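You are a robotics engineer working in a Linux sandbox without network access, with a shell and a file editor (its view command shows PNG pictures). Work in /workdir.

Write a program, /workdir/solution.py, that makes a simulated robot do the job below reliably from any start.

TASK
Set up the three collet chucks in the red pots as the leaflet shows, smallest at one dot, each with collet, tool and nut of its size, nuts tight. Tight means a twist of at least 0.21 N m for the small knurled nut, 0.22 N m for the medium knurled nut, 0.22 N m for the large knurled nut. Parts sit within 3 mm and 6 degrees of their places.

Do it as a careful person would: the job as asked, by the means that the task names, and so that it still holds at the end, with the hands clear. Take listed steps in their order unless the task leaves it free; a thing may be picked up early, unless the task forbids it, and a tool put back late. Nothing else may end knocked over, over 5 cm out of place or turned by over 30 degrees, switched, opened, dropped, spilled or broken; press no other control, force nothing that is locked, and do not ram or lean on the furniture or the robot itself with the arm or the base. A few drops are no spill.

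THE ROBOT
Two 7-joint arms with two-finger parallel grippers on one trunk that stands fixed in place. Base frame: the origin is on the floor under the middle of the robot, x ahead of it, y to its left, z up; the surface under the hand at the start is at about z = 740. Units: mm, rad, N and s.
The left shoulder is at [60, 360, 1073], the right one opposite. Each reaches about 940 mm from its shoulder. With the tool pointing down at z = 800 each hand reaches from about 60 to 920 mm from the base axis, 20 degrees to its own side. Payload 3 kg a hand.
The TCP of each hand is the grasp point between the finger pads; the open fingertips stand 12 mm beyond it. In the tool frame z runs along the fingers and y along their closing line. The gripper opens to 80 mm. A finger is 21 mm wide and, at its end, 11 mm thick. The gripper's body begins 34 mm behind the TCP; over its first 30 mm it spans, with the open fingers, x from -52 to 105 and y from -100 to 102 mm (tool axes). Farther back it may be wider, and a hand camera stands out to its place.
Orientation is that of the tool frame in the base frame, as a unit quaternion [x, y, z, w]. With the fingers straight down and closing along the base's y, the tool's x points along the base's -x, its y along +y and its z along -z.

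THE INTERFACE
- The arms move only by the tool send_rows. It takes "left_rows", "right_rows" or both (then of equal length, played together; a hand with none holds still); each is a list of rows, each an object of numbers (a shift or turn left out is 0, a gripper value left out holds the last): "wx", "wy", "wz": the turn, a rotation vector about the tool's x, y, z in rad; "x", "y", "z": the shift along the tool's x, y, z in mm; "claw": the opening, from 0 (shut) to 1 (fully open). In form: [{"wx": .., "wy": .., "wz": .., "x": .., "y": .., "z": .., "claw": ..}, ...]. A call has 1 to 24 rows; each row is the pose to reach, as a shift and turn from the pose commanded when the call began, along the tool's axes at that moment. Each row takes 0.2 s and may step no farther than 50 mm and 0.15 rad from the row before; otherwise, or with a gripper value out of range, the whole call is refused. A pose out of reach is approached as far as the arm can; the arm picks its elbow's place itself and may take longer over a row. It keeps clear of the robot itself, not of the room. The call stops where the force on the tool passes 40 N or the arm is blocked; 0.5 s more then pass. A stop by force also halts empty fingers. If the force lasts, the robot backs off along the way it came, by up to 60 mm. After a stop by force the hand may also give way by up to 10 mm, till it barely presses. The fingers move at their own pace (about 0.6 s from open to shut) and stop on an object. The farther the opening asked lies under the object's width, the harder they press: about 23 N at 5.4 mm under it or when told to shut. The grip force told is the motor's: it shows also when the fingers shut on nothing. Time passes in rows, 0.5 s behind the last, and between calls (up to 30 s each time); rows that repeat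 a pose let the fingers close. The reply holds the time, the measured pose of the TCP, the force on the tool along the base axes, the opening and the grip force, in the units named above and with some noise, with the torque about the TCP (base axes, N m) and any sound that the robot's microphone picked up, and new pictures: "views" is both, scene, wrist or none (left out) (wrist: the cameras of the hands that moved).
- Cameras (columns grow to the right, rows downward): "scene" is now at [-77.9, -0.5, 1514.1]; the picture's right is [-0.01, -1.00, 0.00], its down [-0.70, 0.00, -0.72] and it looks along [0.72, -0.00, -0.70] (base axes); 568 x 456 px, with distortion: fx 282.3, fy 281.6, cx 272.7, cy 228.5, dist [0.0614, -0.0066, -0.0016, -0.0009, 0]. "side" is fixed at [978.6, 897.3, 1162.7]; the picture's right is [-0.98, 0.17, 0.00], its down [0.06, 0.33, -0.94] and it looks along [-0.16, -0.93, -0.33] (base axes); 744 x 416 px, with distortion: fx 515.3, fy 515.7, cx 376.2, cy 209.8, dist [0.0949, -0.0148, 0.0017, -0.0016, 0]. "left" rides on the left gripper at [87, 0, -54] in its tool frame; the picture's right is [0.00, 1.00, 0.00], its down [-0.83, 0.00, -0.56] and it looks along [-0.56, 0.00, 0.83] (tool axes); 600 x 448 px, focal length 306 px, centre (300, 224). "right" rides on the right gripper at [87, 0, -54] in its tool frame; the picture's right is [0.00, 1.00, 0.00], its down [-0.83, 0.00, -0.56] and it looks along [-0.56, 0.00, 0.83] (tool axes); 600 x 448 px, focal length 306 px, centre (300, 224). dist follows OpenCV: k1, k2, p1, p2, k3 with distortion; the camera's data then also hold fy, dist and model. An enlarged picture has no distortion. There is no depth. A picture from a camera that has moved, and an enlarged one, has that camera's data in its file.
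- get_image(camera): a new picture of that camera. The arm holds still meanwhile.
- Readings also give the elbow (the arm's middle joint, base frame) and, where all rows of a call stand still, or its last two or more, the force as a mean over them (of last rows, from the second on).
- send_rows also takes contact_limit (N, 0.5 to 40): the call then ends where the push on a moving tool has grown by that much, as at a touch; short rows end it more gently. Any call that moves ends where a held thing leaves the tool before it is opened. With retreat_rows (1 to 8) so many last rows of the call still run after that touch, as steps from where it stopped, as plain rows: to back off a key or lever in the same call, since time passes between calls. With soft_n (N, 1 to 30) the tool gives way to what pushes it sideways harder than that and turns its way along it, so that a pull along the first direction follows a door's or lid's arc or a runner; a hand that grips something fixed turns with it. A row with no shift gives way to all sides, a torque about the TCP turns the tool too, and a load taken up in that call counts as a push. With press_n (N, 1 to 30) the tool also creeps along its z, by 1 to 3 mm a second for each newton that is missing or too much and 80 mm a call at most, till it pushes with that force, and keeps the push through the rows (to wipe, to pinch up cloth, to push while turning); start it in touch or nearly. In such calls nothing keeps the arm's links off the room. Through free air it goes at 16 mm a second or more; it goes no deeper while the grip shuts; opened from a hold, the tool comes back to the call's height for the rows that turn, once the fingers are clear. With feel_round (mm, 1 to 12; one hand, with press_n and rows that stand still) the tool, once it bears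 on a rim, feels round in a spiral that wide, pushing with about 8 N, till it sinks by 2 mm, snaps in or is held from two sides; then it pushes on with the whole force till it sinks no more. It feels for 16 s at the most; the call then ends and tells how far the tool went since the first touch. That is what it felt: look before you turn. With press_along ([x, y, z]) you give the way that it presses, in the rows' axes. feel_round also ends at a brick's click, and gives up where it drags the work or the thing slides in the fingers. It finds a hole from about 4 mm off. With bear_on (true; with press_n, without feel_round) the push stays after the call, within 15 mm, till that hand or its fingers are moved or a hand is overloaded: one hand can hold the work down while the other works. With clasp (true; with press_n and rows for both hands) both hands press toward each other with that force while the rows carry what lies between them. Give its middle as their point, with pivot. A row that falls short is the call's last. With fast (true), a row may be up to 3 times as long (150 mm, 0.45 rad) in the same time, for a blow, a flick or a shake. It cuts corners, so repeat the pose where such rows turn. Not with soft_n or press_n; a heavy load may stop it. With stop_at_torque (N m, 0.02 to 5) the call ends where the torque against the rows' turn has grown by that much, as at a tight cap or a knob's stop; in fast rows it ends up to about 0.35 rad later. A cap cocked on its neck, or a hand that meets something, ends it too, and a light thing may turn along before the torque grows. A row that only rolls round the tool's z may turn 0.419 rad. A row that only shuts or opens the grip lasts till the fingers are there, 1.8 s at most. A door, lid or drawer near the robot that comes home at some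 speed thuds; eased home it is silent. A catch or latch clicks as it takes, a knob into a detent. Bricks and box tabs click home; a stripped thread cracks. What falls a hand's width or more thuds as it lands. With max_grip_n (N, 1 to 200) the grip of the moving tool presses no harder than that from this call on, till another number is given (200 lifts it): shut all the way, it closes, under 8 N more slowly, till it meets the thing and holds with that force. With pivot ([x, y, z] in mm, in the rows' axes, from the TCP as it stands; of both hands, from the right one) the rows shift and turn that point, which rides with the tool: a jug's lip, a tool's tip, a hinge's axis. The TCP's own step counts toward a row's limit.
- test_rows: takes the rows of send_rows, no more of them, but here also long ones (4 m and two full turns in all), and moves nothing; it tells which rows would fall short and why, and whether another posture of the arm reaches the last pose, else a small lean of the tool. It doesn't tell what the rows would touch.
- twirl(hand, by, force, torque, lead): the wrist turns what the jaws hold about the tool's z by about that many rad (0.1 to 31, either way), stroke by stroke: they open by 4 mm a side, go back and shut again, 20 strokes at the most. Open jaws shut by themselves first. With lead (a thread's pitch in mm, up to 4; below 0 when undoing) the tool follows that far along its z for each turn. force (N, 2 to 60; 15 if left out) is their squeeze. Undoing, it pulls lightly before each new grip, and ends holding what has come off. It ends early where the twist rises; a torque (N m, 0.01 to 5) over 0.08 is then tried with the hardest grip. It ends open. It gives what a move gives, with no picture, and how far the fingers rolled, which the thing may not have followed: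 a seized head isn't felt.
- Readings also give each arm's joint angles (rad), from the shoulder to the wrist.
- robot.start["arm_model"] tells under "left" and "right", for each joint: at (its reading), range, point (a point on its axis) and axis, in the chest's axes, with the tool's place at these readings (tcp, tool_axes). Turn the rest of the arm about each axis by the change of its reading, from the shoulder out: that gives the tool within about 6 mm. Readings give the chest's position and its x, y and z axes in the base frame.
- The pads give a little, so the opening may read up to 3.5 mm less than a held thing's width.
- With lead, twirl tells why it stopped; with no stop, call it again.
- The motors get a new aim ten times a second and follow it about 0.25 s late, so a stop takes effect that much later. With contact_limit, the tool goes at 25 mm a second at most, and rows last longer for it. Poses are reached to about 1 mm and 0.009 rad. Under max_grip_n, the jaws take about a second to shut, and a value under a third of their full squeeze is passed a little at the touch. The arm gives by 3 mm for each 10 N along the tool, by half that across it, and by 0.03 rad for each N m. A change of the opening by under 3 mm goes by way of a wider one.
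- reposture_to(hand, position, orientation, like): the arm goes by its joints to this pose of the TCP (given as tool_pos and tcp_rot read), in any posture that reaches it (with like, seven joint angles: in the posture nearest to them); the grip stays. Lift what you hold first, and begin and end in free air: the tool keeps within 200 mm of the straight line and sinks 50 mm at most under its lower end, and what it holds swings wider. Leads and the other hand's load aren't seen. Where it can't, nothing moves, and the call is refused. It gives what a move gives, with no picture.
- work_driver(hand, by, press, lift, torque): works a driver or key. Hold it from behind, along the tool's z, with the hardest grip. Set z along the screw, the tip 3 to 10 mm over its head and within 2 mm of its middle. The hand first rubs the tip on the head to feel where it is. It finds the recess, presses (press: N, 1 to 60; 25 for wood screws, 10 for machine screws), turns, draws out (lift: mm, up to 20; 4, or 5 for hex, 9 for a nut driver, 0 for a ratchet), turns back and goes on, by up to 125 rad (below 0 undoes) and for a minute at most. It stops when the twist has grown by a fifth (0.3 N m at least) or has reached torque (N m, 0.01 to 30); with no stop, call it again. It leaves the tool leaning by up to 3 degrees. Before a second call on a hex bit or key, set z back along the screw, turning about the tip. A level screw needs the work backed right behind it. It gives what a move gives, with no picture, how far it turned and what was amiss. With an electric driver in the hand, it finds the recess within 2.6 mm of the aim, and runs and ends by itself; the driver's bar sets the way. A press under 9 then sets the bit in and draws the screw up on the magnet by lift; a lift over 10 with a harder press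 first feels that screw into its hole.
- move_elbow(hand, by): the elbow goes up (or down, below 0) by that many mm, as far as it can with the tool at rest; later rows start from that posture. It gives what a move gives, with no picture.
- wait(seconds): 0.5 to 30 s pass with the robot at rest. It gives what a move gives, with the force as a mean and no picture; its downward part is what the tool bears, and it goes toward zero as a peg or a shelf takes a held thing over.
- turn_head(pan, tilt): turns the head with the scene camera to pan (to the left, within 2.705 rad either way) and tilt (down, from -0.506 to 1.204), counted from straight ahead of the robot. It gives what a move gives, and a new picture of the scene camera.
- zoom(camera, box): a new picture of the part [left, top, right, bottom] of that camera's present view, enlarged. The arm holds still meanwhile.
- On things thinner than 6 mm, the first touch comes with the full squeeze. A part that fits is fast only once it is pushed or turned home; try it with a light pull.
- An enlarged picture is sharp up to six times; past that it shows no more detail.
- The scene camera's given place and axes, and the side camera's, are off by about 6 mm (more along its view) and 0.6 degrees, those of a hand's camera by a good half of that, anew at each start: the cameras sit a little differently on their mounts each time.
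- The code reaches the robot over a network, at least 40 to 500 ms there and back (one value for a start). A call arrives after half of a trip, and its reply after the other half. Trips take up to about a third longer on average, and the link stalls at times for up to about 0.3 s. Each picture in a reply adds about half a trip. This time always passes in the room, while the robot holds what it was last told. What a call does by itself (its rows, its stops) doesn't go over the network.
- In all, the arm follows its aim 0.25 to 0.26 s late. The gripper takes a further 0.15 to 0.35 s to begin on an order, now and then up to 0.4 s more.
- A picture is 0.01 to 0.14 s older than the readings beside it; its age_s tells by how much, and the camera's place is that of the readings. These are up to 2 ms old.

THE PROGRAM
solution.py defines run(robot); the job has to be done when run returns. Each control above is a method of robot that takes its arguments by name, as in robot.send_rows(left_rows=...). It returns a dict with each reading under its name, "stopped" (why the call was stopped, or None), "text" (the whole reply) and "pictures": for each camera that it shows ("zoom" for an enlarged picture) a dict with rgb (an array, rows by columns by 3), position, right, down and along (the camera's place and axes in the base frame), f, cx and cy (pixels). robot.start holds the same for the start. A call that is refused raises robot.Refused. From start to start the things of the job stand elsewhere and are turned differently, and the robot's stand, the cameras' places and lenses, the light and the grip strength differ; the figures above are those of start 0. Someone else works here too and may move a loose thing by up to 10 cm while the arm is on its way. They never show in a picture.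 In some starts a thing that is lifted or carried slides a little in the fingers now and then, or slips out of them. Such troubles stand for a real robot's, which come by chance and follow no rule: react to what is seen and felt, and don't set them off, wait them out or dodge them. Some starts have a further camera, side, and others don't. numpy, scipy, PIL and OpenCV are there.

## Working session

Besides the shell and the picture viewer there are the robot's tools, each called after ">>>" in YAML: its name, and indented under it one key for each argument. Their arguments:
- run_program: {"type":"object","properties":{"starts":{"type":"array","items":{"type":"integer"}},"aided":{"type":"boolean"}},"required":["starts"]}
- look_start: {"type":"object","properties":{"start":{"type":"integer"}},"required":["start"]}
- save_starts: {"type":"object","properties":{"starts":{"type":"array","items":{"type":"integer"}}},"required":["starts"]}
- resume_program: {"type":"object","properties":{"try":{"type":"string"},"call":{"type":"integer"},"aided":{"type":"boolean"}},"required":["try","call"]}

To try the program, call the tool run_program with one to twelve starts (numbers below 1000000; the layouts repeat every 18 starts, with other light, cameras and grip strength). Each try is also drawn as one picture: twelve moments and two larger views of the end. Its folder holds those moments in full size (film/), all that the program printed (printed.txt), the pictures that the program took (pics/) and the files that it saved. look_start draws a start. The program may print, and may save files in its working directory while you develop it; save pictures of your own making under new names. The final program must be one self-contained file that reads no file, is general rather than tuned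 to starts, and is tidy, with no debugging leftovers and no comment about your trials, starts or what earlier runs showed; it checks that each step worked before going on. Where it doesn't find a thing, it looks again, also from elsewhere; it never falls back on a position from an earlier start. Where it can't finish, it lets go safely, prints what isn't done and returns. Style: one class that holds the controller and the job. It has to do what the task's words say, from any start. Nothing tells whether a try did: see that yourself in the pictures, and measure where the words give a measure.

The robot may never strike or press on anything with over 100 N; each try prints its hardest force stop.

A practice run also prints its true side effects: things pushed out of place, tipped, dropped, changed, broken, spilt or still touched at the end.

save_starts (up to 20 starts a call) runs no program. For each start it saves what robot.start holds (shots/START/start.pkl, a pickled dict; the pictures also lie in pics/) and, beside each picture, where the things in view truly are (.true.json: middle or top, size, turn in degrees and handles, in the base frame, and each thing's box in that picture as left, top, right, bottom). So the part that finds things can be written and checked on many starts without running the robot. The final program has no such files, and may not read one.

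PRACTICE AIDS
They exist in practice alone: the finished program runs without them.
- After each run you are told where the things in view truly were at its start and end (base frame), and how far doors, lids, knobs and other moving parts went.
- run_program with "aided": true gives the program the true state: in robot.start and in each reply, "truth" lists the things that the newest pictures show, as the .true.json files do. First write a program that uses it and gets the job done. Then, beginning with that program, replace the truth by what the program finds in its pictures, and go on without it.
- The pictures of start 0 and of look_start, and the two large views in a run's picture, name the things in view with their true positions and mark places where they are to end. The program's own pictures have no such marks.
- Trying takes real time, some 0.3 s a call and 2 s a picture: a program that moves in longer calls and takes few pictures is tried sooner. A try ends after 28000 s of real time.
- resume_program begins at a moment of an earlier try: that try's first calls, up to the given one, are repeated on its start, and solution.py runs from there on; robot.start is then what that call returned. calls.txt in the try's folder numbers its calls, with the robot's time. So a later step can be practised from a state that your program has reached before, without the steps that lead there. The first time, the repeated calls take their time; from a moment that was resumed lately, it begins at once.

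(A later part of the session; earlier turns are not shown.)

```bash
cd /workdir && cat src/g_job.py
```

```text
    # ---------------------------------------------------------------- handling

    def pinch(self, move):
        """Grips a part after a last look from just above it, notes its pose in the hand and gives the gap."""
        part, hand = move.part, move.hand
        part.failed.append(move)
        self.chart(part)
        lift = max(-self.headroom(hand, move.take[None], 80., ROOMY)[0], 40.)
        self.travel(hand, move.take + RISE * lift, gap=80)
        shot = self.shoot(hand, self.middle(part), part.shape.length * .55 + 22)
        seen = self.polish(shot[1:2], part.shape, part.pose, 4 * np.eye(6)[:2], (4., 2.))
        seen = self.polish(shot[2:], part.shape, seen, 4 * np.eye(6)[:2], (1.6, 1.))
        shift = (seen.foot - part.pose.foot) / 2
        if seen.match < .6 * part.pose.match or np.linalg.norm(shift) > 1:
            shift = 0 * shift
            if not any(np.linalg.norm(other.take[:3] - move.take[:3]) < 20 for other in part.failed[-2:-1]):
                raise Trouble(f'the {part.name} may have been moved')
        stance = move.take + np.r_[shift, 0, 0, 0]
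        self.go(hand, stance + RISE * lift, gap=move.open)
        self.trim(hand, stance + RISE * lift, 1.)
        if self.follow(hand, stance + RISE * 3, step=5., contact_limit=6):
            raise Trouble(f'the hand met something beside the {part.name}')
        if self.follow(hand, stance, contact_limit=4) and self.tool(hand)[0][2] > stance[2] + 2.5:
            self.follow(hand, stance, contact_limit=4)
        if self.tool(hand)[0][2] > stance[2] + 2.5:
            raise Trouble(f'the hand did not get down to the {part.name}')
        if move.sidle.any():
            self.follow(hand, self.stance(hand) + np.r_[move.sidle, 0, 0, 0], step=1., contact_limit=3)
        gap = self.grip(hand, 0)
        place, axes = self.tool(hand)
        hold = Record(foot=(part.pose.foot + shift - place) @ axes, axis=part.pose.axis @ axes)
        self.carrying = Record(move=move, back=stance, hold=hold)
        self.chart(part, (False, False, False))
        return gap

    def take(self, move):
        """Grips a part across its axis, which the pads bring square between them."""
        part, (height, width, *_), gap = move.part, move.grip, self.pinch(move)
        hold = self.carrying.hold
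        pads, hold.axis = (hold.foot + hold.axis * height) * (1, 0, 1), unit(hold.axis * (1, 0, 1))
        hold.foot = pads - hold.axis * height
        if part.kind == 'chuck' and height > FLANGE[1]:
            self.check_size(part, gap)
        if not width - 4.2 < gap < width + 1.5:
            raise Trouble(f'the fingers closed to {gap} mm on the {part.name}')

    def check_size(self, part, gap):
        """Exchanges two chucks in the records if the width of the nose in the fingers is that of the other."""
        for size, radius in enumerate(NOSE_RADIUS):
            other = self.parts['chuck', size]
            if other is not part and not other.done and abs(gap + .2 - 2 * radius) < .8:
                part.pose, other.pose, other.doubtful = other.pose, part.pose, True
                raise Trouble(f'the {part.name} is really the {other.name}')

    def load(self):
        """Points of the part in the hand, in the tool's frame."""
        return placed(self.carrying.move.part.shape.cloud[::12], self.carrying.hold)

    def swings(self, move, hold):
        """The angles by which a part may have swung between the pads: far only where a chuck's weight pulls it."""
        part, play = move.part, 0 if move.part.kind == 'tool' else 8
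        levers = [np.cross(attitude(stance[3:])[2], hold.axis * (CHUCK_BALANCE - move.grip[0]))[1]
                  for stance in (move.take, self.stance(move.hand)) if part.kind == 'chuck'] or [0]
        return np.radians(np.arange(-64 if min(levers) < -8 else -play, (64 if max(levers) > 8 else play) + 1, 2))

    def fit_hold(self, shot, part, pose, pads, closing, swings):
        """The best pose for a part that may have slid down between the pads or swung about their closing line."""
        tried, freedom, aside = [], np.zeros((4, 6)), unit(np.cross(closing, UP))
        shifts = np.array([UP * z + aside * x for z in np.arange(-14, 3.1) for x in np.arange(-4, 4.1)])
        for angle in swings:
            swing = turn(closing * angle)
            swung = Record(foot=pads + swing @ (pose.foot - pads), axis=swing @ pose.axis)
            found, total = self.support(shot[1:2], lambda view: self.outline(view, part.shape, swung), shifts)
            merit = found / total - np.linalg.norm(shifts * (.006, .006, .002), axis=1) - .06 * abs(angle)
            tried.append(Record(foot=swung.foot + shifts[merit.argmax()], axis=swung.axis, merit=merit.max()))
        freedom[:3, :3], freedom[3, 3:] = (UP, closing * .5, aside * .5), closing * .02 * (len(swings) > 1)
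        fits = [pose] + sorted(tried, key=lambda pose: -pose.merit)[:3]
        for view in shot[1:]:
            fits = [self.polish([view], part.shape, fit, freedom, (1.6, 1.)) for fit in fits]
        return max(fits, key=lambda fit: fit.match + .02 * (fit is fits[0]))

    def check_hold(self):
        """Looks at the part in the hand; if it has slid, notes its new pose there and says so."""
        move, hold = self.carrying.move, self.carrying.hold
        part, hand, (place, axes) = move.part, move.hand, self.tool(move.hand)
        if self.state[f'{hand}_finger_gap'] < move.grip[1] - 5:
            raise Trouble(f'the {part.name} has left the fingers')
        pose = Record(foot=place + axes @ hold.foot, axis=axes @ hold.axis)
        shot = self.shoot(hand, pose.foot + pose.axis * part.shape.length / 2, part.shape.length * .45 + 16)
        pads = pose.foot + pose.axis * move.grip[0]
        seen = self.fit_hold(shot, part, pose, pads, axes[:, 1], self.swings(move, hold))
        if seen.match < .8 * SEEN:
            raise Trouble(f'the {part.name} sits askew in the fingers')
        slid = np.linalg.norm(seen.foot - pose.foot) > 2.2 or np.linalg.norm(seen.axis - pose.axis) > .035
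        if slid:
            self.carrying.hold = Record(foot=(seen.foot - place) @ axes, axis=seen.axis @ axes)
        return slid

    def slant(self):
        return np.arctan2(self.carrying.hold.axis[0], -self.carrying.hold.axis[2])

    def aim(self):
        """The stance that brings the part in the hand to its target, the yaw as planned."""
        move = self.carrying.move
        yaw, axis = move.put[3], move.target.axis
        angles = yaw, wrap(self.slant() + np.arctan2(axis @ heading(yaw), axis[2])), 0
        return np.r_[move.target.foot - attitude(angles) @ self.carrying.hold.foot, angles]

    def hover(self, height):
        """Brings the part in the hand over its target, until a look shows that it has not slid on the way."""
        for _ in range(3):
            if not self.check_hold():
                break
            self.go(self.carrying.move.hand, self.aim() + RISE * height, step=15.)
        return self.aim()

    def lower(self, hand, stance, limit):
        """Lowers a held part until it bears, slowly at the last; gives how far above the stance that was."""
        near = self.tool(hand)[0][2] < stance[2] + 4
        if near or not self.follow(hand, stance + RISE * 3, step=5., contact_limit=limit):
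            self.follow(hand, stance - RISE * 1.5, step=1.5, contact_limit=limit)
        return self.tool(hand)[0][2] - stance[2]

    def insert(self, part, hand):
        """Lowers a held part into its seat from just above, feeling for the way in if it meets a rim."""
        depth, limit = ENTRY[part.kind](part.size), 8 if part.kind == 'chuck' else 4
        for _ in range(3):
            stance = self.hover(depth + 20)
            self.go(hand, stance + RISE * (depth + 11))
            self.trim(hand, stance + RISE * (depth + 11))
            short = self.lower(hand, stance, limit)
            if short > DROP_IN[part.kind] and part.kind != 'chuck':
                self.call('send_rows', **{f'{hand}_rows': [{'z': 0.}] * 3}, press_n=6, feel_round=4,
                          press_along=list(-self.tool(hand)[1][2]))
                short = self.lower(hand, np.r_[self.stance(hand)[:2], stance[2:]], limit)
            if short < DROP_IN[part.kind]:
                return
            self.go(hand, np.r_[self.stance(hand)[:2], stance[2] + depth + 20, stance[3:]], step=10.)
        raise Trouble(f'the {part.name} did not go in')

    def carry(self, move):
        """Takes the part in the hand to its target, or to another if it has swung; gives the move as it was made."""
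        part, hand = move.part, move.hand
        self.go(hand, self.stance(hand) + RISE * (90 if part.kind == 'chuck' else 30), step=10.)
        if part.kind == 'chuck' and self.check_hold():
            slant = 5 * round(np.degrees(self.slant()) / 5)
            if slant != move.key[2]:
                move = self.plan(part, {(*move.key[:2], slant, None): [(0, self.stance(hand), move.open)]})
                if not move:
                    raise Trouble(f'the {part.name} has swung too far')
                self.carrying.move = move
        if self.at_pot(part, move.target):
            self.travel(hand, self.aim() + RISE * (ENTRY[part.kind](part.size) + 20), self.load())
            self.insert(part, hand)
        else:
            self.travel(hand, self.aim() + RISE * 40, self.load())
            self.lower(hand, self.hover(40), 4)
        return move

    def handle(self, part):
        """Makes one move with a part and looks where it has come to."""
        move = self.plan(part) if len(part.failed) % 4 < 3 else None
        if not move:
            return self.dislodge(part)
        hand = move.hand
        self.take(move)
        if (part.kind == 'chuck' and self.at_pot(part) and self.at_pot(part, move.target)
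                and abs(move.put[4] - move.take[4]) < .02):
            self.go(hand, self.stance(hand) + RISE * 3)
            self.go(hand, np.r_[self.aim()[:2], self.tool(hand)[0][2], self.aim()[3:]])
            self.lower(hand, self.aim(), 8)
        else:
            move = self.carry(move)
        return self.let_go(move)

    def dislodge(self, part):
        """Moves a part that cannot be gripped well where it is to a free place on the table."""
        move = self.plan_escape(part)
        if self.pinch(move) < 2:
            raise Trouble(f'the fingers missed the {part.name}')
        lift = RISE * (30 + part.shape.length * (part.kind == 'chuck'))
        self.go(move.hand, move.take + RISE, move.take + lift, step=6.)
        self.travel(move.hand, move.put + lift, self.load())
        self.lower(move.hand, move.put + RISE * 1.5, 4)
        self.let_go(move)

    def let_go(self, move):
        part, hand = move.part, move.hand
        part.pose, part.failed = Record(foot=move.target.foot, axis=move.target.axis), []
        self.grip(hand, move.release)
        self.carrying = None
        self.go(hand, self.stance(hand) + RISE * 45, step=15.)
        self.look_again(part)

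    def rise_of(self, part):
        """How far a part in its pot stands above its seat; None if it is elsewhere or awry."""
        if part.pose and part.pose.axis[2] > np.cos(np.radians(5)):
            top, seat = part.pose.foot + part.pose.axis * part.shape.length, self.seat(part)
            if np.linalg.norm(top[:2] - seat.foot[:2]) < 2.5:
                return top[2] - TABLE - SEAT_TOP[part.kind]
        return None

    def twirl(self, hand, angle):
        """Runs a nut down by an angle or until it resists; tells whether it took the whole twist."""
        for by in np.full(2, angle / 2) if angle > 14 else [angle]:
            stopped = self.call('twirl', hand=hand, by=float(by), lead=THREAD_PITCH, torque=TWIST_ASKED)['stopped']
            if stopped:
                return 'torque asked' in stopped
        return False

    def wring(self, hand, start, gap):
        """Tightens a nut by slow strokes with the hardest grip; tells whether it was felt to bear on its seat.

        Fingers too weak for the whole twist slip round the nut, but draw it tighter with each stroke.
        """
        def stroke(twist):
            self.go(hand, start)
            self.grip(hand, 0)
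            rows = [{'wz': float(angle)} for angle in np.cumsum([.03] * 8 + [.11] * 16)]
            stopped = self.call('send_rows', **{f'{hand}_rows': rows}, stop_at_torque=twist)['stopped']
            self.grip(hand, gap)
            return bool(stopped)

        bears = any(stroke(TWIST_FELT) for _ in range(3))
        for _ in range(WRING_STROKES if bears else 0):
            if stroke(TWIST_ASKED):
                break
        return bears

    def tighten(self, part):
        """Screws down a nut that sits on its thread; it is done if it bears and is seen to have come down."""
        self.chart(part, (False, True, True))
        way, gap = np.clip(self.rise_of(part) + NUT_TRAVEL, 0, NUT_TRAVEL), part.grips[0][1] + 14
        centre = np.r_[self.seat(part).foot[:2], TABLE + SEAT_TOP['nut'] - NUT_TRAVEL + 6]
        hand = min(HANDS, key=lambda hand: np.linalg.norm(centre - SHOULDER * (1, HANDS[hand], 1)))
        down = np.r_[centre, self.bearing(hand, centre) + HANDS[hand] * np.mean(ROLL_RANGE) + 1, 0, 0]
        start = down + RISE * way * .75
        self.travel(hand, start + RISE * 45, gap=gap)
        self.trim(hand, start + RISE * 45, 1.)
        if self.follow(hand, start, step=5., contact_limit=5):
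            raise Trouble(f'the hand met something over the {part.name}')
        if part.jammed:
            self.call('twirl', hand=hand, by=-4, lead=-THREAD_PITCH)
            self.grip(hand, gap)
        self.trim(hand, start)
        bears = self.twirl(hand, 2 * np.pi * way / THREAD_PITCH + 1.5) or self.wring(hand, down, gap)
        self.go(hand, self.stance(hand) + RISE * 45, step=15.)
        self.look_again(part)
        rise = self.rise_of(part)
        part.done = bears and rise is not None and abs(rise + NUT_TRAVEL) < 1.5
        part.jammed = bears and not part.done
        if not part.done:
            raise Trouble(f'the {part.name} is not tight')

    def advance(self, part):
        """Takes the next step with a part whose pose is known."""
        rise = self.rise_of(part)
        if part.kind == 'nut' and rise is not None and rise < 2.5:
            self.tighten(part)
        elif not self.seated(part):
            self.handle(part)
        part.done = part.done or self.seated(part)

    def seated(self, part):
        rise = self.rise_of(part)
        return part.kind != 'nut' and rise is not None and abs(rise) < 2

    def recover(self):
        """Gets the hands clear after a step went wrong, putting back what is held."""
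        if self.carrying:
            part, hand, back = self.carrying.move.part, self.carrying.move.hand, self.carrying.back
            if self.state[f'{hand}_finger_gap'] > 2:
                self.chart(part, (False, False, False))
                if np.linalg.norm(self.stance(hand) - back) > 3:
                    self.follow(hand, *self.route(hand, self.stance(hand), back + RISE * 60, self.load()))
                    self.lower(hand, back, 4)
                self.grip(hand, self.state[f'{hand}_finger_gap'] + 10)
            self.carrying = None
        for hand in HANDS:
            if self.tool(hand)[0][2] < TABLE + 200:
                self.follow(hand, self.stance(hand) + RISE * 60, step=15.)

    def set_up(self, kind):
        """Works on the three parts of a kind in turn until each is seen in its place."""
        parts = [part for part in self.parts.values() if part.kind == kind]
        while todo := [part for part in parts if not part.done and part.tries < MOST_TRIES]:
            part = min(todo, key=lambda part: (bool(part.pose) and not part.doubtful, part.setbacks))
            try:
                if not part.pose:
                    self.search(part)
                    part.tries += 0 if part.pose else MOST_TRIES / 3
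                elif part.doubtful:
                    self.look_again(part)
                else:
                    self.advance(part)
                    part.tries += .4
            except FAULTS as trouble:
                print(f'{trouble}; trying again')
                part.tries, part.setbacks, part.doubtful = part.tries + 1, part.setbacks + (not self.carrying), True
                self.recover()
        if not all(part.done for part in parts):
            raise Trouble(f'not every {kind} could be set up')

    def run(self):
        try:
            self.get_bearings()
            for kind in KINDS:
                self.set_up(kind)
        except FAULTS as trouble:
            print(f'Giving up: {trouble}')
        try:
            self.recover()
            self.chart()
            for hand in HANDS:
                self.park(hand)
        except FAULTS as trouble:
            print(f'Could not park: {trouble}')
        missing = [part.name for part in self.parts.values() if not part.done]
        print('Not done: ' + ', '.join(missing) if missing else 'All three chucks are set up.')


def run(robot):
    Fitter(robot).run()
```

```bash
cd /workdir && cat src/d_parts.py
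```

```text
    # ---------------------------------------------------------------- finding parts

    @staticmethod
    def cells(points):
        cell = np.round((points[..., :2] - CORNER) / CELL).astype(int)
        return np.clip(cell[..., 1], 0, GRID[0] - 1), np.clip(cell[..., 0], 0, GRID[1] - 1)

    @staticmethod
    def middle(part, pose=None):
        pose = pose or part.pose
        return pose.foot + pose.axis * (np.mean(FLANGE) if part.kind == 'chuck' else part.shape.length / 2)

    @staticmethod
    def lying_tilt(part):
        """The tilt at which a part lies on a level surface."""
        (r, z), tilts = part.shape.skin.T, np.radians(np.arange(70, 90.1, .5))[:, None]
        return tilts[(np.cos(tilts) * (part.shape.length * .45 - z) + np.sin(tilts) * r).max(1).argmin(), 0]

    def rest_pose(self, part, place, height, tilt=0., azimuth=0.):
        """The pose with the part's middle over a place and its lowest point at a height."""
        r, z = part.shape.skin.T
        pose = Record(foot=np.zeros(3), axis=tilted(tilt, azimuth))
        pose.foot = np.r_[place[:2] - self.middle(part, pose)[:2],
                          TABLE + height - (z * np.cos(tilt) - r * np.sin(tilt)).min()]
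        return pose

    def scan(self, views, part, poses, spread, step):
        """Slides each pose over the table to where it meets the most edges; the best come first."""
        steps = np.arange(-spread, spread + .1, step)
        shifts, tried = np.array([(x, y, 0) for x in steps for y in steps]), []
        for pose in poses:
            found, total = self.support(views, lambda view: self.outline(view, part.shape, pose), shifts)
            merit = found - .15 * total
            tried.append(Record(foot=pose.foot + shifts[merit.argmax()], axis=pose.axis, merit=merit.max()))
        return sorted(tried, key=lambda pose: -pose.merit)

    def settle(self, stages, part, pose, rests=True):
        """Polishes a pose from coarse views to fine; one that rests leaves its rest only if that fits better."""
        loose, upright, free = np.diag([4, 4, 4, .1, .1, .1]), abs(pose.axis[2]) > .99, pose
        for views in stages:
            pose = self.polish(views, part.shape, pose, loose[[0, 1, 5]], (1.6, 1.))
            free = self.polish(views, part.shape, free, loose, (1.6, 1.))
        if part.kind == 'tool' and upright:
            return pose
        moved = np.linalg.norm(free.axis - pose.axis) > .025 or abs(free.foot[2] - pose.foot[2]) > 1.2
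        if free.match > pose.match + rests * (.04 if upright else .02) and (moved or not rests):
            pose = free
        if part.kind == 'tool':
            # A straight edge of a fixture fits a lying tool too, but goes on beyond its ends.
            found, total = self.support(stages[-1], lambda view: self.outline(view, part.shape, pose),
                                        pose.axis * part.shape.length * np.array([[-.6], [.6]]))
            ends = np.clip(2.5 * (1 - (found / total).max() / max(pose.match, .01)), 0, 1)
            pose.match, pose.merit = pose.match * ends, pose.merit - abs(pose.merit) * (1 - ends)
        return pose

    def check_ends(self, views, part, pose):
        """Turns the pose of a lying tool end for end if need be: along its shank the shading changes least."""
        changes, counts = np.zeros(2), np.full(2, 1e-6)
        for view in views:
            side = unit(np.cross(pose.axis, view.eye - pose.foot)) * part.shape.radius
            points = (pose.foot + np.linspace(.06, .94, 41)[:, None] * part.shape.length * pose.axis +
                      np.linspace(-.6, .6, 5)[:, None, None] * side)
            shade = np.log(self.sample(view.tone, self.project(view, points))[..., 1] + 10)
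            seen = self.in_sight(points + UP * part.shape.radius, view.eye)
            seen = (seen[:, 1:] & seen[:, :-1]).reshape(5, 2, 20)
            changes += (np.minimum(abs(np.diff(shade)), .1).reshape(5, 2, 20) * seen).sum((0, 2))
            counts += seen.sum((0, 2))
        if changes[0] * counts[1] > changes[1] * counts[0]:
            pose.foot, pose.axis = pose.foot + pose.axis * part.shape.length, -pose.axis

    def credible(self, views, part, pose):
        """Whether a fit has edges enough and the colour of its part, not that of the table or a white fixture."""
        points, colours = placed(part.shape.cloud[::3] * (.8, .8, 1), pose), np.zeros((1, 4))
        for view in views:
            seen = self.sample(np.dstack([view.tone, view.bare]), self.project(view, points)[None])[0]
            colours = np.vstack([colours, seen[self.in_sight(points, view.eye)]])
        red, green, blue, _ = np.median(colours, 0)
        darkest, brightest = TOOL_SHADE[part.size] if part.kind == 'tool' else (0, 255)
        white = green > 100 and red * 1.02 > blue > red * .8 and pose.axis[2] < .8
        return (pose.match > SEEN and pose.merit > LEAST_MERIT[part.kind] and colours[:, 3].mean() < .3 and
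                darkest < green < brightest and not white and (red > 1.3 * blue) == (part.kind == 'collet'))

    def floors(self, kind, place):
        """The heights on which a part near a place may rest, the likeliest first."""
        around = place + np.linspace(0, 14, 8)[:, None, None] * heading(YAWS)[:, :2]
        levels, counts = np.unique(self.ground[self.cells(around)], return_counts=True)
        in_rack = kind in RACKS and np.linalg.norm(self.holes[kind] - place, axis=1).min() < 10
        return ([RACKS[kind].floor] if in_rack else []) + list(map(float, levels[np.argsort(-counts)[:2]]))

    def upright_fits(self, stages, part, place):
        """Poses near a place in which a part stands on either end, or sits in a pot."""
        tilts = (0, np.pi)[:1 + (part.kind in ('collet', 'nut'))]
        in_pot = np.linalg.norm(self.pots - place, axis=1).min() < 12
        heights = SEAT_TOP[part.kind] - part.shape.length + np.array(RISES[part.kind])
        poses = [self.rest_pose(part, place, height, tilt)
                 for height in (heights if in_pot else self.floors(part.kind, place)) for tilt in tilts]
        if not in_pot:
            far = self.scan(stages[0], part, poses, 18, 1.5)[:2]
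            poses = far + self.scan(stages[1], part, poses[:len(tilts)], 6, 1)
        poses = self.scan(stages[1], part, poses, 2, .8)[:2]
        return [self.settle(stages[1:], part, pose, not in_pot) for pose in poses]

    def lying_fits(self, stages, parts, place, lengthwise):
        """For each of some parts of one kind, poses near a place in which it lies or leans."""
        kind = parts[0].kind
        model, found = self.parts[kind, round(np.mean([part.size for part in parts]))], [[] for _ in parts]
        azimuths = np.radians(np.arange(0, 360, 4 if kind == 'tool' else 8))
        if lengthwise is not None:
            azimuths = azimuths[abs(wrap(azimuths - lengthwise, np.pi)) < .25]
        for height in self.floors(kind, place)[:2]:
            poses = [self.rest_pose(model, place, height, self.lying_tilt(model) - raised, azimuth)
                     for raised in (0, .25, .5, .75)[:4 if kind == 'chuck' else 2] for azimuth in azimuths]
            rough = [(self.middle(model, pose), np.arccos(pose.axis[2]) - self.lying_tilt(model),
                      np.arctan2(pose.axis[1], pose.axis[0]))
                     for pose in self.scan(stages[0], model, poses, 18, 1.8)[:4]]
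            for middle, tilt, azimuth in rough + [(rough[0][0], -rough[0][1], rough[0][2] + np.pi)]:
                for part, fits in zip(parts, found):
                    pose = self.rest_pose(part, middle, height, tilt + self.lying_tilt(part), azimuth)
                    fits.append(self.settle(stages, part, self.scan(stages[0], part, [pose], 5, 1)[0]))
        return found

    def identify(self, stages, parts, place, lengthwise=None):
        """For each of some parts of one kind, its best pose near a place, if any; lengthwise hints at its azimuth."""
        found = [[pose for pose in self.upright_fits(stages, part, place) if self.credible(stages[0], part, pose)]
                 for part in parts]
        in_hole = np.linalg.norm(np.vstack([self.pots, self.holes['tool']]) - place, axis=1).min() < 10
        standing = lengthwise is None and any(pose.match > PLAIN for poses in found for pose in poses)
        if not standing and not (parts[0].kind == 'tool' and in_hole):
            for part, poses, more in zip(parts, found, self.lying_fits(stages, parts, place, lengthwise)):
                poses += [pose for pose in more if self.credible(stages[0], part, pose)]
        return [max(poses, key=lambda pose: pose.merit, default=None) for poses in found]

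    def find_slots(self, views, part, pose):
        """The azimuth of the slots in the flange of a standing chuck: where their edges show and the rims do not."""
        half, steps = SLOT_HALF_WIDTH, (np.arange(6)[:, None] + .5) / 6
        mouth, arc = np.sqrt(FLANGE_RADIUS ** 2 - half ** 2), np.linspace(-.28, .28, 6)
        corners = np.array([(mouth, -half, 0), (SLOT_FLOOR, -half, 0), (SLOT_FLOOR, half, 0), (mouth, half, 0)])
        lines = [(a + UP * z, b + UP * z) for z in FLANGE for a, b in zip(corners, corners[1:])]
        lines += [(corner + UP * FLANGE[0], corner + UP * FLANGE[1]) for corner in corners[::3]]
        notch = np.vstack([a + (b - a) * steps for a, b in lines]), np.repeat([(b - a) / 6 for a, b in lines], 6, 0)
        rims = (np.vstack([FLANGE_RADIUS * heading(arc) + UP * z for z in np.add(FLANGE, (.6, -.7))]),
                2.7 * np.tile(heading(arc + np.pi / 2), (2, 1)))
        upright = turn(np.cross(UP, pose.axis))

        def found(azimuth, points, tangents):
            def draw(view):
                eye = (view.eye - pose.foot) @ frame
                top = points * (1, 1, 0) + UP * np.maximum(points[:, 2:], FLANGE[1])
                seen = self.unhidden(part.shape, top, eye) & ((points[:, 2] > FLANGE[1] - 1) | (eye[0] > abs(eye[1])))
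                return pose.foot + points[seen] @ frame.T, tangents[seen] @ frame.T

            length = 0
            for frame in (upright @ turn(UP * azimuth), upright @ turn(UP * (azimuth + np.pi))):
                on_edges, total = self.support(views, draw)
                length += on_edges[0] - .15 * total[0]
            return length

        azimuths = np.radians(np.arange(0, 180, 1.5))
        score = np.array([found(azimuth, *notch) - found(azimuth, *rims) for azimuth in azimuths])
        near = azimuths[score.argmax()] + np.radians(np.arange(-3, 3.1, .25))
        return near[np.convolve([found(azimuth, *notch) for azimuth in near], np.hanning(9), 'same').argmax()]

    def snap(self, hand, window=None):
        """A picture from a hand at rest, whole or enlarged, its camera placed by the reading of the TCP."""
        self.call('wait', seconds=.5)
        reply = self.call('zoom', camera=hand, box=window) if window else self.call('get_image', camera=hand)
        picture = dict(reply['pictures']['zoom' if window else hand])
        axes = np.stack([picture[key] for key in ('right', 'down', 'along')], 1)
        picture['position'] = self.tool(hand)[0] + axes @ (CAMERA_AT @ CAMERA_AXES)
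        return picture

    def survey(self):
        """Wide pictures of the table from both hands."""
        views = []
        for hand, side in HANDS.items():
            for x, y, yaw, lean in SURVEY:
                angles = yaw * side, np.radians(lean), 0
                eye = x, y * side, self.survey_height
                self.travel(hand, np.r_[eye - attitude(angles) @ CAMERA_AT, angles], gap=80)
                views.append(self.view(hand, self.snap(hand)))
        self.paint(views)
        return views

    def spot(self, kind, place, height, lengthwise=None):
        part = self.parts[kind, 1]
        return Record(kind=kind, place=place, lengthwise=lengthwise, shape=part.shape,
                      pose=self.rest_pose(part, place, height))

    def pot_spots(self, part):
        """The seats into which a part may have fallen, its own first."""
        return [self.spot(part.kind, self.pots[size], SEAT_TOP[part.kind] - part.shape.length)
                for size in np.roll(range(3), -part.size)]

    def find_spots(self, views):
        """Notes where the colours say that parts may be, the likeliest of each kind first."""
        free = (cv2.erode(self.bench.astype(np.uint8), np.ones((15, 15), np.uint8)) > 0) & ~self.leaflet
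        table = free & (self.ground == 0)
        seeds = [('chuck', self.peaks(self.vote(views, 'dark', 26) * table, 18, .3)),
                 ('chuck', self.peaks(self.vote(views, 'dark', 62) * free * (self.ground != PLATE[2]), 20, .45)),
                 ('collet', self.peaks(self.vote(views, 'gold', 16) * free, 7, .35)),
                 ('tool', self.holes['tool']),
                 ('nut', self.peaks(self.vote(views, 'dark', 14) * table, 13, .5))]
        self.spots = []
        self.chart()
        spots = []
        for kind, places in seeds:
            for place in [] if all(self.parts[kind, size].pose for size in range(3)) else places:
                floor = RACKS[kind].floor if kind in RACKS and self.ground[self.cells(place)] > PLATE[2] else 0
                spot = self.spot(kind, place, floor)
                fits = [(self.scan(views, part, [self.rest_pose(part, place, floor)], 4.5, 1.5)[0], part.shape)
                        for part in self.parts.values() if part.kind == kind]
                spot.pose, spot.shape = max(fits, key=lambda fit: fit[0].merit)
                spots.append(spot)
        standing = [spot for spot in spots if spot.pose.merit > 0]
        spots = sorted(standing, key=lambda spot: -spot.pose.merit) + [
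            spot for spot in spots if all(np.linalg.norm(spot.place - other.place) > 20 for other in standing)]
        self.spots = [spot for spot in spots if not self.explained(spot)]
        self.chart()

    def new_spots(self, views, kind):
        """The places, other than those of known parts, where something has come since the first survey."""
        votes = np.max([self.vote(views, 'new', height) * (abs(self.ground + 8 - height) < 9)
                        for height in (5, 14, 20, 38, 64)], 0) * (self.bench & ~self.leaflet)
        joined = cv2.morphologyEx((votes > .42).astype(np.uint8), cv2.MORPH_CLOSE, np.ones((3, 3), np.uint8))
        count, labels = cv2.connectedComponents(joined)
        weights, spots = np.bincount(labels.ravel(), votes.ravel(), count) * (np.arange(count) > 0), []
        for label in np.argsort(-weights)[:min((weights > 8).sum(), 4)]:
            points = CORNER + CELL * np.argwhere(labels == label)[:, ::-1]
            spread, axes = np.linalg.eigh(np.cov(points.T))
            slender = kind == 'tool' and spread[1] > 5 * spread[0]
            spots.append(self.spot(kind, points.mean(0), np.median(self.ground[labels == label]),
                                   np.arctan2(axes[1, 1], axes[0, 1]) if slender else None))
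        return spots

    def explained(self, spot):
        """Whether a known part stands or lies at a spot, other than a seated one that may carry what is sought."""
        for part in self.parts.values():
            if part.pose and not (part.done and part.kind != spot.kind):
                offset, axis = spot.place - part.pose.foot[:2], part.pose.axis[:2]
                along = np.clip(offset @ axis / max(axis @ axis, 1e-6), 0, part.shape.length)
                if np.linalg.norm(offset - along * axis) < part.shape.radius + 3:
                    return True
        return False

    def vantage(self, spot, slant, hands, unlike, distances=(190., 270.)):
        """A hand and a stance from which its camera sees a spot at a slant, best from a new direction."""
        yaw, lean, distance = (a.ravel() for a in np.meshgrid(YAWS, (0, .3, -.25), distances))
        eyes = spot + distance[:, None] * tilted(slant, yaw + np.pi)
        ring = spot + 12 * heading(YAWS[::3])
        cost = abs(lean) * 2 + (distance - distances[0]) / 60 + sum(1 + np.cos(yaw - other) for other in unlike)
        cost += 6 * (1 - np.array([self.in_sight(ring, eye).mean() for eye in eyes]))
        cost[abs(slant + lean - CAMERA_PITCH + .16) > .32] = np.inf
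        angles, choices = np.c_[yaw, lean, 0 * yaw], []
        for hand in hands:
            stances = np.c_[eyes - attitude(angles) @ CAMERA_AT, angles]
            total = cost + self.strain(hand, stances)
            away = abs(stances - self.stance(hand))
            total += away[:, 3] * .5 + np.linalg.norm(away[:, :3], axis=1) / 400 + self.parked(hand)
            total[self.headroom(hand, stances, 80., WIDE) < 0] = np.inf
            choices += [(total[i], hand, stances[i]) for i in np.flatnonzero(np.isfinite(total))]
        for _, hand, stance in sorted(choices, key=lambda choice: choice[0])[:8]:
            if self.reachable(hand, stance):
                return hand, stance
        return None, None

    def look_round(self, spot, extent, slants, count, hands=HANDS, lift=0.):
        """Up to count shots of a spot from different sides, at the first of some slants that can be had."""
        shots, yaws = [], []
        for slant in slants:
            hand, stance = self.vantage(spot + UP * lift, slant, hands, yaws)
            if hand:
                self.travel(hand, stance, gap=80)
                shots.append(self.shoot(hand, spot, extent))
                yaws.append(stance[3])
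            if len(shots) == count:
                break
        if not shots:
            raise Trouble('there is no place to look from')
        return shots

    def shoot(self, hand, spot, extent):
        """An enlarged picture round a spot, as views from coarse to fine."""
        place, axes = self.tool(hand)
        *across, depth = ((spot - place) @ axes - CAMERA_AT) @ CAMERA_AXES
        pixel = np.array(across) * CAMERA_FOCAL / depth + PICTURE / 2
        half = PICTURE / 2 * np.clip(extent * CAMERA_FOCAL / depth / (PICTURE[1] / 2), 1 / 6, 1)
        pixel = np.clip(pixel, half, PICTURE - half)
        picture = self.snap(hand, [round(v) for v in (*pixel - half, *pixel + half)])
        return [self.view(hand, picture, self.state[f'{hand}_finger_gap'], max(picture['f'] / depth / density, 1))
                for density in (.8, 1.6, 3.4)]

    def inspect(self, spot, parts, lengthwise=None):
        """Looks closely at a spot from two sides, and gives the shots and the best pose there for each part."""
        self.chart(parts[0] if len(parts) == 1 else None)
        shots = self.look_round(spot, parts[-1].shape.length * .55 + 22, (.7, .25, .45, .9), 2)
        return shots, self.identify(list(zip(*shots)), parts, spot[:2], lengthwise)

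    def calibrate(self):
        """Surveys the table, sets the cameras right and finds the fixtures."""
        for hand in HANDS:
            self.follow(hand, self.stance(hand) + RISE * max(PARK[2] - self.stance(hand)[2], 0))
        self.ground, self.spots = np.zeros(GRID, np.float32), []
        self.chart()
        views = self.first_survey = self.survey()
        self.match_features(views)
        self.find_pots(views)
        self.refine_mounts(views)
        self.find_fixtures(views)
        self.find_spots(views)
        middle = np.r_[self.pots[1], TABLE + POT_TOP / 2]
        close = [shot[-1] for hand in reversed(HANDS)
                 for shot in self.look_round(middle, 115, (.7, .25) * 3, 4, [hand], POT_TOP / 2 + 15)]
        self.refine_mounts(views + close)
        self.read_dots(close)

    def get_bearings(self):
        """Calibrates, from another height again if the fixtures are not made out."""
        for height in SURVEY_HEIGHTS:
            self.survey_height = height
            try:
                return self.calibrate()
            except FAULTS as trouble:
                print(f'{trouble}; looking again from elsewhere')
        raise Trouble('the things on the table were not made out')

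    def accept(self, part, pose, shots):
        part.pose, part.first, part.doubtful, pose.slots = pose, part.first or pose, False, None
        views = [shot[-1] for shot in shots]
        if part.kind == 'chuck' and pose.axis[2] > .99:
            pose.slots = self.find_slots(views, part, pose)
        if part.kind == 'tool' and pose.axis[2] < .9:
            self.check_ends(views, part, pose)

    def try_spots(self, kind, spots):
        """Inspects spots until all parts of a kind are known, sharing the sizes out among what is seen."""
        parts = [part for part in self.parts.values() if part.kind == kind and not part.done]
        known, sightings, worth, shares = [part.pose for part in parts], [], [], []
        for spot in spots:
            if all(part.pose for part in parts) or self.explained(spot):
                continue
            middle = np.r_[spot.place, self.middle(parts[0], spot.pose)[2]]
            try:
                sightings.append(self.inspect(middle, parts, spot.lengthwise))
            except Trouble as trouble:
                print(f'{trouble}; looking at the next place')
                continue
            worth.append([pose.merit if pose and (pose.match > PLAIN or not before) else 0
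                          for pose, before in zip(sightings[-1][1], known)])
            shares = [(i, j) for i, j in zip(*linear_sum_assignment(worth, maximize=True)) if worth[i][j] > 0]
            for j, part in enumerate(parts):
                part.pose = next((sightings[i][1][j] for i, share in shares if share == j), known[j])
        for i, j in shares:
            self.accept(parts[j], sightings[i][1][j], sightings[i][0])
        self.spots = [spot for spot in self.spots if spot.kind != kind and not self.explained(spot)]

    def look_again(self, part):
        """Inspects a part where it is thought to be; it is lost if it is not seen there."""
        shots, (pose,) = self.inspect(self.middle(part), [part])
        if pose:
            self.accept(part, pose, shots)
        else:
            part.pose = None

    def search(self, part):
        """Finds a part and the lost ones of its kind, with a new survey if the noted spots do not hold it."""
        kind = part.kind
        self.try_spots(kind, [spot for spot in self.spots if spot.kind == kind] + self.pot_spots(part)[:1])
        if not part.pose:
            views = self.survey()
            self.mark_changes(views)
            self.find_spots(views)
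            noted = [spot for spot in self.spots if spot.kind == kind]
            self.try_spots(kind, self.new_spots(views, kind) + noted + self.pot_spots(part))
```

```bash
cd /workdir && cat src/z_debug.py; cat dev/odd.sh dev/brief.sh
```

```text
# ======================================================================= DEBUG (dev only)
import pickle, time, traceback
NAMES={'chuck':['small collet chuck','medium collet chuck','large collet chuck'],'collet':[s+' gold collet' for s in SIZES],'tool':['black twist drill','silver edge finder','grey spot drill'],'nut':[s+' knurled nut' for s in SIZES]}
np.set_printoptions(linewidth=200,suppress=True,precision=2)
LIMIT=5000; TIGHTEN=(); DROP={'chuck','collet','tool','nut'}; FAILCAL=0
class Dbg(Fitter):
    n=0; truth={}; t=0; k=0; calls=None; dropped=()
    def log(s,*a): print(f'[{s.n} {s.t:.0f}s]',*a,flush=True)
    def call(s,name,**a):
        if s.t>LIMIT: raise RuntimeError('time limit')
        s.calls=s.calls or open('log.txt','w',1)
        if s.armed is not None and name=='send_rows' and 'contact_limit' not in a:
            h=[k for k in a if k.endswith('_rows')][0]
            if s.armed<len(a[h]):
                for row in a[h][s.armed:]: row['claw']=min(s.state[h[:-5]+'_finger_gap']/80+.12,1)
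                a[h]=a[h][:s.armed+3]; s.armed=None; s.call(name,**a); s.log('DROP at',s.stance(h[:-5])); s.grip(h[:-5],0); raise Trouble('dropped for practice')
            s.armed-=len(a[h])
        r=super().call(name,**a); s.n+=1; s.t=r.get('time_s',s.t)
        if r.get('truth'): s.truth={**s.truth,**{t['name']:t for t in r['truth']}}
        h=a.get('hand') or ([k for k in a if k.endswith('_rows')] or ['     '])[0][:-5]
        if name=='test_rows':
            if 'fall short' in r['text']: s.log('TEST',r['text'][:100])
        elif h:
            print(s.n,f'{s.t:.0f}',name,h,len(a.get(h+'_rows',())),a.get('contact_limit',''),s.stance(h),r[h+'_contact_force'],r[h+'_finger_gap'],r[h+'_grip_force'],r[h+'_joint angles'],r[h+'_elbow'],r['stopped'] or '',*[l for l in r['text'].split('\n') if 'sound' in l or 'heard' in l],file=s.calls)
            if name=='twirl' or 'feel_round' in a or r['stopped'] and 'as much as was asked' not in r['stopped'] and 'amount asked' not in r['stopped']:
                s.log('  ',name,str(r['stopped'])[:100],r[h+'_tool_pos'],r[h+'_contact_force'],r[h+'_finger_gap'],r['text'].split('rolled')[-1][:24].replace('\n',' ')*(name=='twirl'))
        return r
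    def follow(s,hand,*corners,**o):
        r=super().follow(hand,*corners,**o); e=s.stance(hand)-corners[-1]
        if not r and (abs(e[:3]).max()>4 or abs(e[3:]).max()>.04): s.log('SHORT',hand,corners[-1],e,s.state[hand+'_joint angles'])
        return r
    def err(s,part,pose):
        t=s.truth.get(NAMES[part.kind][part.size]); c=pose.foot+pose.axis*part.shape.length/2
        o=f'{c.round()} t{np.degrees(np.arccos(np.clip(pose.axis[2],-1,1))):.0f} m{getattr(pose,"match",0):.2f}'
        if t: o+=f' E{(c-t["centre"]).round(1)} tt{t["tilt"]}'
        if getattr(pose,'slots',None) is not None: o+=f' sl {np.degrees(pose.slots):.0f}'+(f'/{(t["yaw"]+90)%180:.0f}' if t else '')
        return o
    def dump(s,tag,**d):
        s.k+=1
        d.update(mount=s.mount,pots=s.pots,holes=s.holes,row=s.row,truth=s.truth,heights=s.heights.astype(np.float16),poses={k:p.pose for k,p in s.parts.items()},
                 firsts={k:p.first for k,p in s.parts.items()},done={k:p.done for k,p in s.parts.items()},state={k:v for k,v in s.state.items() if k.startswith(tuple(HANDS))},spotlist=[dict(vars(p),shape=None) for p in s.spots])
        import gzip; pickle.dump(d,gzip.open(f'd{s.n:04d}_{tag}.pkl.gz','wb',1))
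    def view(s,hand,picture,gap=80.,shrink=1.):
        v=super().view(hand,picture,gap,shrink); v.picture,v.gap=picture,gap; return v
    def pics(s,shots): return [(v[0].hand,{k:x for k,x in v[0].picture.items()},v[0].gap) for v in shots]
    def refine_mounts(s,views):
        if len(views)==12: return super().refine_mounts(views)
        s.dump('calib',views=s.pics([[v] for v in views]),weight=s.mount_weight,ground=s.ground,bench=s.bench,leaflet=s.leaflet)
        super().refine_mounts(views)
    def find_spots(s,v):
        super().find_spots(v)
        if SURVEY_HEIGHTS.index(s.survey_height)<FAILCAL: raise Trouble('practice failure')
    def read_dots(s,v):
        super().read_dots(v); s.log('dots',s.pots.ravel())
    def shoot(s,*a):
        s.shot=super().shoot(*a); return s.shot
    def mark_changes(s,v):
        s.dump('survey',views=s.pics([[x] for x in v])); super().mark_changes(v)
    def try_spots(s,kind,spots):
        s.log('spots',kind,' '.join(f'({p.place[0]:.0f},{p.place[1]:.0f}){getattr(p.pose,"merit",0):.0f}' for p in spots),'| true',[s.truth[n]['centre'] for n in NAMES[kind] if n in s.truth]); super().try_spots(kind,spots)
    def inspect(s,spot,parts,lengthwise=None):
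        t=time.process_time(); shots,poses=super().inspect(spot,parts,lengthwise)
        s.dump('insp',spot=spot,keys=[(p.kind,p.size) for p in parts],shots=s.pics(shots),fits=poses,lengthwise=lengthwise)
        if len(parts)>1 or not poses[0]: s.log('insp',parts[0].kind,spot.round(),' '.join(f'{p.size}:{q.match:.2f}/{q.merit:.0f}' for p,q in zip(parts,poses) if q),f'cpu {time.process_time()-t:.1f}')
        return shots,poses
    def accept(s,part,pose,shots):
        super().accept(part,pose,shots); s.log(' =',part.name,s.err(part,pose))
    def plan(s,part,takes=None,**o):
        t=time.process_time(); m=super().plan(part,takes,**o)
        if not m: return s.log('NOPLAN',part.name)
        s.log('REPLAN' if takes else 'TIGHTPLAN' if o else 'PLAN',part.name,m.hand,m.key[1:],m.take,m.put,round(m.open),round(m.release),f'cost {m.cost:.1f} cpu {time.process_time()-t:.1f}'); return m
    def pinch(s,move):
        try: gap=super().pinch(move)
        except Trouble:
            s.dump('last',key=(move.part.kind,move.part.size),shots=s.pics([s.shot])); raise
        s.log(' took',s.state[move.hand+'_finger_gap'],s.state[move.hand+'_grip_force'],'N'); return gap
    def fit_hold(s,shot,part,pose,pads,closing,swings):
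        seen=super().fit_hold(shot,part,pose,pads,closing,swings)
        s.dump('hold',key=(part.kind,part.size),shots=s.pics([shot]),fits=[pose,seen],tool=s.tool(shot[0].hand),pads=pads,swings=swings)
        s.log(' hold',s.err(part,pose),'| seen',s.err(part,seen)); return seen
    def let_go(s,m):
        s.log(' let go',s.stance(m.hand)); super().let_go(m)
    def wring(s,*a):
        n=s.n; r=super().wring(*a); s.log('  wring',r,(s.n-n)//4,'strokes'); return r
    def tighten(s,part):
        def ang(): return s.truth[NAMES['nut'][part.size]]['yaw']-s.truth[NAMES['chuck'][part.size]]['yaw'] if s.truth else 0
        if part.size in TIGHTEN:
            if not hasattr(part,'y0'): part.y0=ang()
            super().tighten(part); s.log('TIGHT',part.name,'phi',wrap(part.y0-ang(),360))
        else: part.done=True
    armed=None
    def carry(s,move):
        if move.part.kind in DROP and move.part.name not in s.dropped:
            s.dropped+=(move.part.name,); s.armed=np.random.randint(2,20)
        try: return super().carry(move)
        finally: s.armed=None
    def plan_escape(s,part):
        t=time.process_time(); m=super().plan_escape(part); s.log('ESCAPE',part.name,m.hand,m.take,m.sidle,m.put,round(m.open),f'cpu {time.process_time()-t:.1f}'); return m
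    def set_up(s,kind):
        for p in s.parts.values():
            if p.kind==kind and getattr(s,'bad',{}).get(p.size):
                p.done=True; p.pose=Record(foot=np.array(s.truth[NAMES[kind][p.size]]['centre'])-UP*p.shape.length/2,axis=UP)
        try: super().set_up(kind)
        except Trouble:
            if not DROP: raise
            s.bad=getattr(s,'bad',{})
            for p in s.parts.values():
                if p.kind==kind and not p.done: s.log('FAILED',p.name,s.truth[NAMES[kind][p.size]]['centre'],s.truth[NAMES[kind][p.size]]['tilt']); s.bad[p.size]=p.done=True
def run(robot):
    d=Dbg(robot)
    try: d.run()
    except Exception as e: print(traceback.format_exc() if 'time limit' not in str(e) else 'TIME')
    print(' '*2100); print('END',d.n,d.t,''.join('+' if p.done else '-' for p in d.parts.values()))
#!/bin/sh
# odd.sh RUN : everything out of the ordinary
for f in /workdir/runs/$1_start*/printed.txt; do echo "== ${f#/workdir/runs/}" $(grep TIGHT\  $f | sed 's/.*phi//' | tr '\n' ' ') $(grep " took" $f | head -1 | awk '{print $(NF-1)}')N; grep "again\|SHORT\|stopped in\|NOPLAN\|ESCAPE\|REPLAN\|Giving\|Not done\|Error\|TIME\|FAILED\|NUDGE" $f | sed 's/  */ /g; s/; the commanded pose.*//' | cut -c1-${2:-150}; done
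#!/bin/sh
# brief.sh RUN_START : condensed log
grep -v "^ *$" /workdir/runs/$1/printed.txt | grep -v " hold \| let go\| took \|TEST\|dropped for\| spots .*  |" | sed 's/  */ /g; s/ cpu [0-9.]*//; s/| true.*//' | awk '{k=$0; sub(/^\[[0-9]+ [0-9]+s\]/,"",k); if(k!=p) print; p=k}' | cut -c1-${2:-170}
```

```bash
cd /workdir && ls runs | tail -8; grep -n "40 N" runs/033_start*/log.txt | cut -c1-420; grep -n -B6 -A3 "40 N" runs/033_start43/log.txt | cut -c1-260
```

```text
031_start50
032_start38
032_start41
032_start43
032_start50
033_start38
033_start41
033_start43
runs/033_start41/log.txt:166:277 433 send_rows right 8 4 [463.2  165.6  755.9    3.15   0.79  -0.  ] [-0.7, 0.3, 1.7] 10.7 44.7 [1.018, 0.799, -0.028, 1.808, -1.515, 0.618, -0.799] [211.3, -115.0, 1234.6] stopped in row 8 (right hand): the force on the tool passed its limit at 40 N (the readings are from after the stop); the commanded pose is now the measured one
runs/033_start43/log.txt:125:220 332 send_rows right 6 3 [824.1  -73.6  755.6    3.06   0.55  -0.  ] [0.7, 0.0, 1.1] 80.1 0.0 [0.405, 1.157, -0.077, 1.218, -0.564, 0.316, -2.171] [359.9, -237.8, 1125.5] stopped in row 6 (right hand): the force on the tool passed its limit at 40 N (the readings are from after the stop); the commanded pose is now the measured one
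119-209 319 send_rows right 1  [806.5  -73.6  851.8    3.15   0.3   -0.01] [-0.5, -0.4, 0.8] 80.1 0.1 [0.258, 0.942, 0.164, 1.285, -0.367, 0.66, -2.55] [348.3, -268.3, 1196.0] 
120-213 324 send_rows right 4  [820.2  -74.   872.9    3.06   0.55   0.  ] [0.1, -0.3, 1.1] 80.1 0.1 [0.387, 0.89, -0.031, 1.386, -0.527, 0.421, -2.253] [337.7, -249.3, 1209.1] 
121-214 325 send_rows right 2  [820.   -74.3  794.8    3.06   0.55   0.  ] [0.1, 1.0, -0.4] 80.1 0.1 [0.41, 1.051, -0.075, 1.309, -0.562, 0.335, -2.182] [353.3, -239.9, 1160.1] 
122-217 328 send_rows right 1  [820.2  -74.8  796.5    3.06   0.55  -0.  ] [0.3, -0.8, 0.4] 80.1 0.1 [0.405, 1.045, -0.07, 1.314, -0.56, 0.328, -2.183] [351.4, -244.2, 1159.9] 
123-218 330 send_rows right 8 6 [820.   -73.5  760.     3.07   0.55   0.  ] [0.8, -0.2, -0.7] 80.1 0.1 [0.41, 1.134, -0.084, 1.248, -0.571, 0.311, -2.169] [356.3, -237.9, 1132.9] 
124-219 331 send_rows right 1 4 [820.   -73.8  756.4    3.06   0.55  -0.  ] [0.9, 0.1, -0.7] 80.1 0.0 [0.41, 1.143, -0.086, 1.244, -0.567, 0.302, -2.159] [359.6, -235.9, 1128.7] 
125:220 332 send_rows right 6 3 [824.1  -73.6  755.6    3.06   0.55  -0.  ] [0.7, 0.0, 1.1] 80.1 0.0 [0.405, 1.157, -0.077, 1.218, -0.564, 0.316, -2.171] [359.9, -237.8, 1125.5] stopped in row 6 (right hand): the force on the tool passed its limit at 40 N (the
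126-221 334 send_rows right 1  [824.1  -73.8  755.6    3.06   0.55  -0.  ] [-0.3, -0.4, 1.1] 70.7 38.8 [0.405, 1.157, -0.077, 1.218, -0.564, 0.316, -2.171] [359.9, -237.8, 1125.5] 
127-222 336 send_rows right 6  [819.8  -73.7  785.7    3.06   0.55  -0.  ] [0.0, 0.5, -0.6] 70.7 38.8 [0.403, 1.072, -0.07, 1.297, -0.572, 0.326, -2.171] [354.2, -241.2, 1151.9] 
128-223 340 send_rows right 15  [487.   -47.6  882.7    2.02   0.55  -0.  ] [0.6, -0.3, 0.1] 70.7 38.8 [0.983, 0.342, -0.22, 2.154, -0.578, 0.927, -0.836] [176.8, -217.9, 1340.6] 
```

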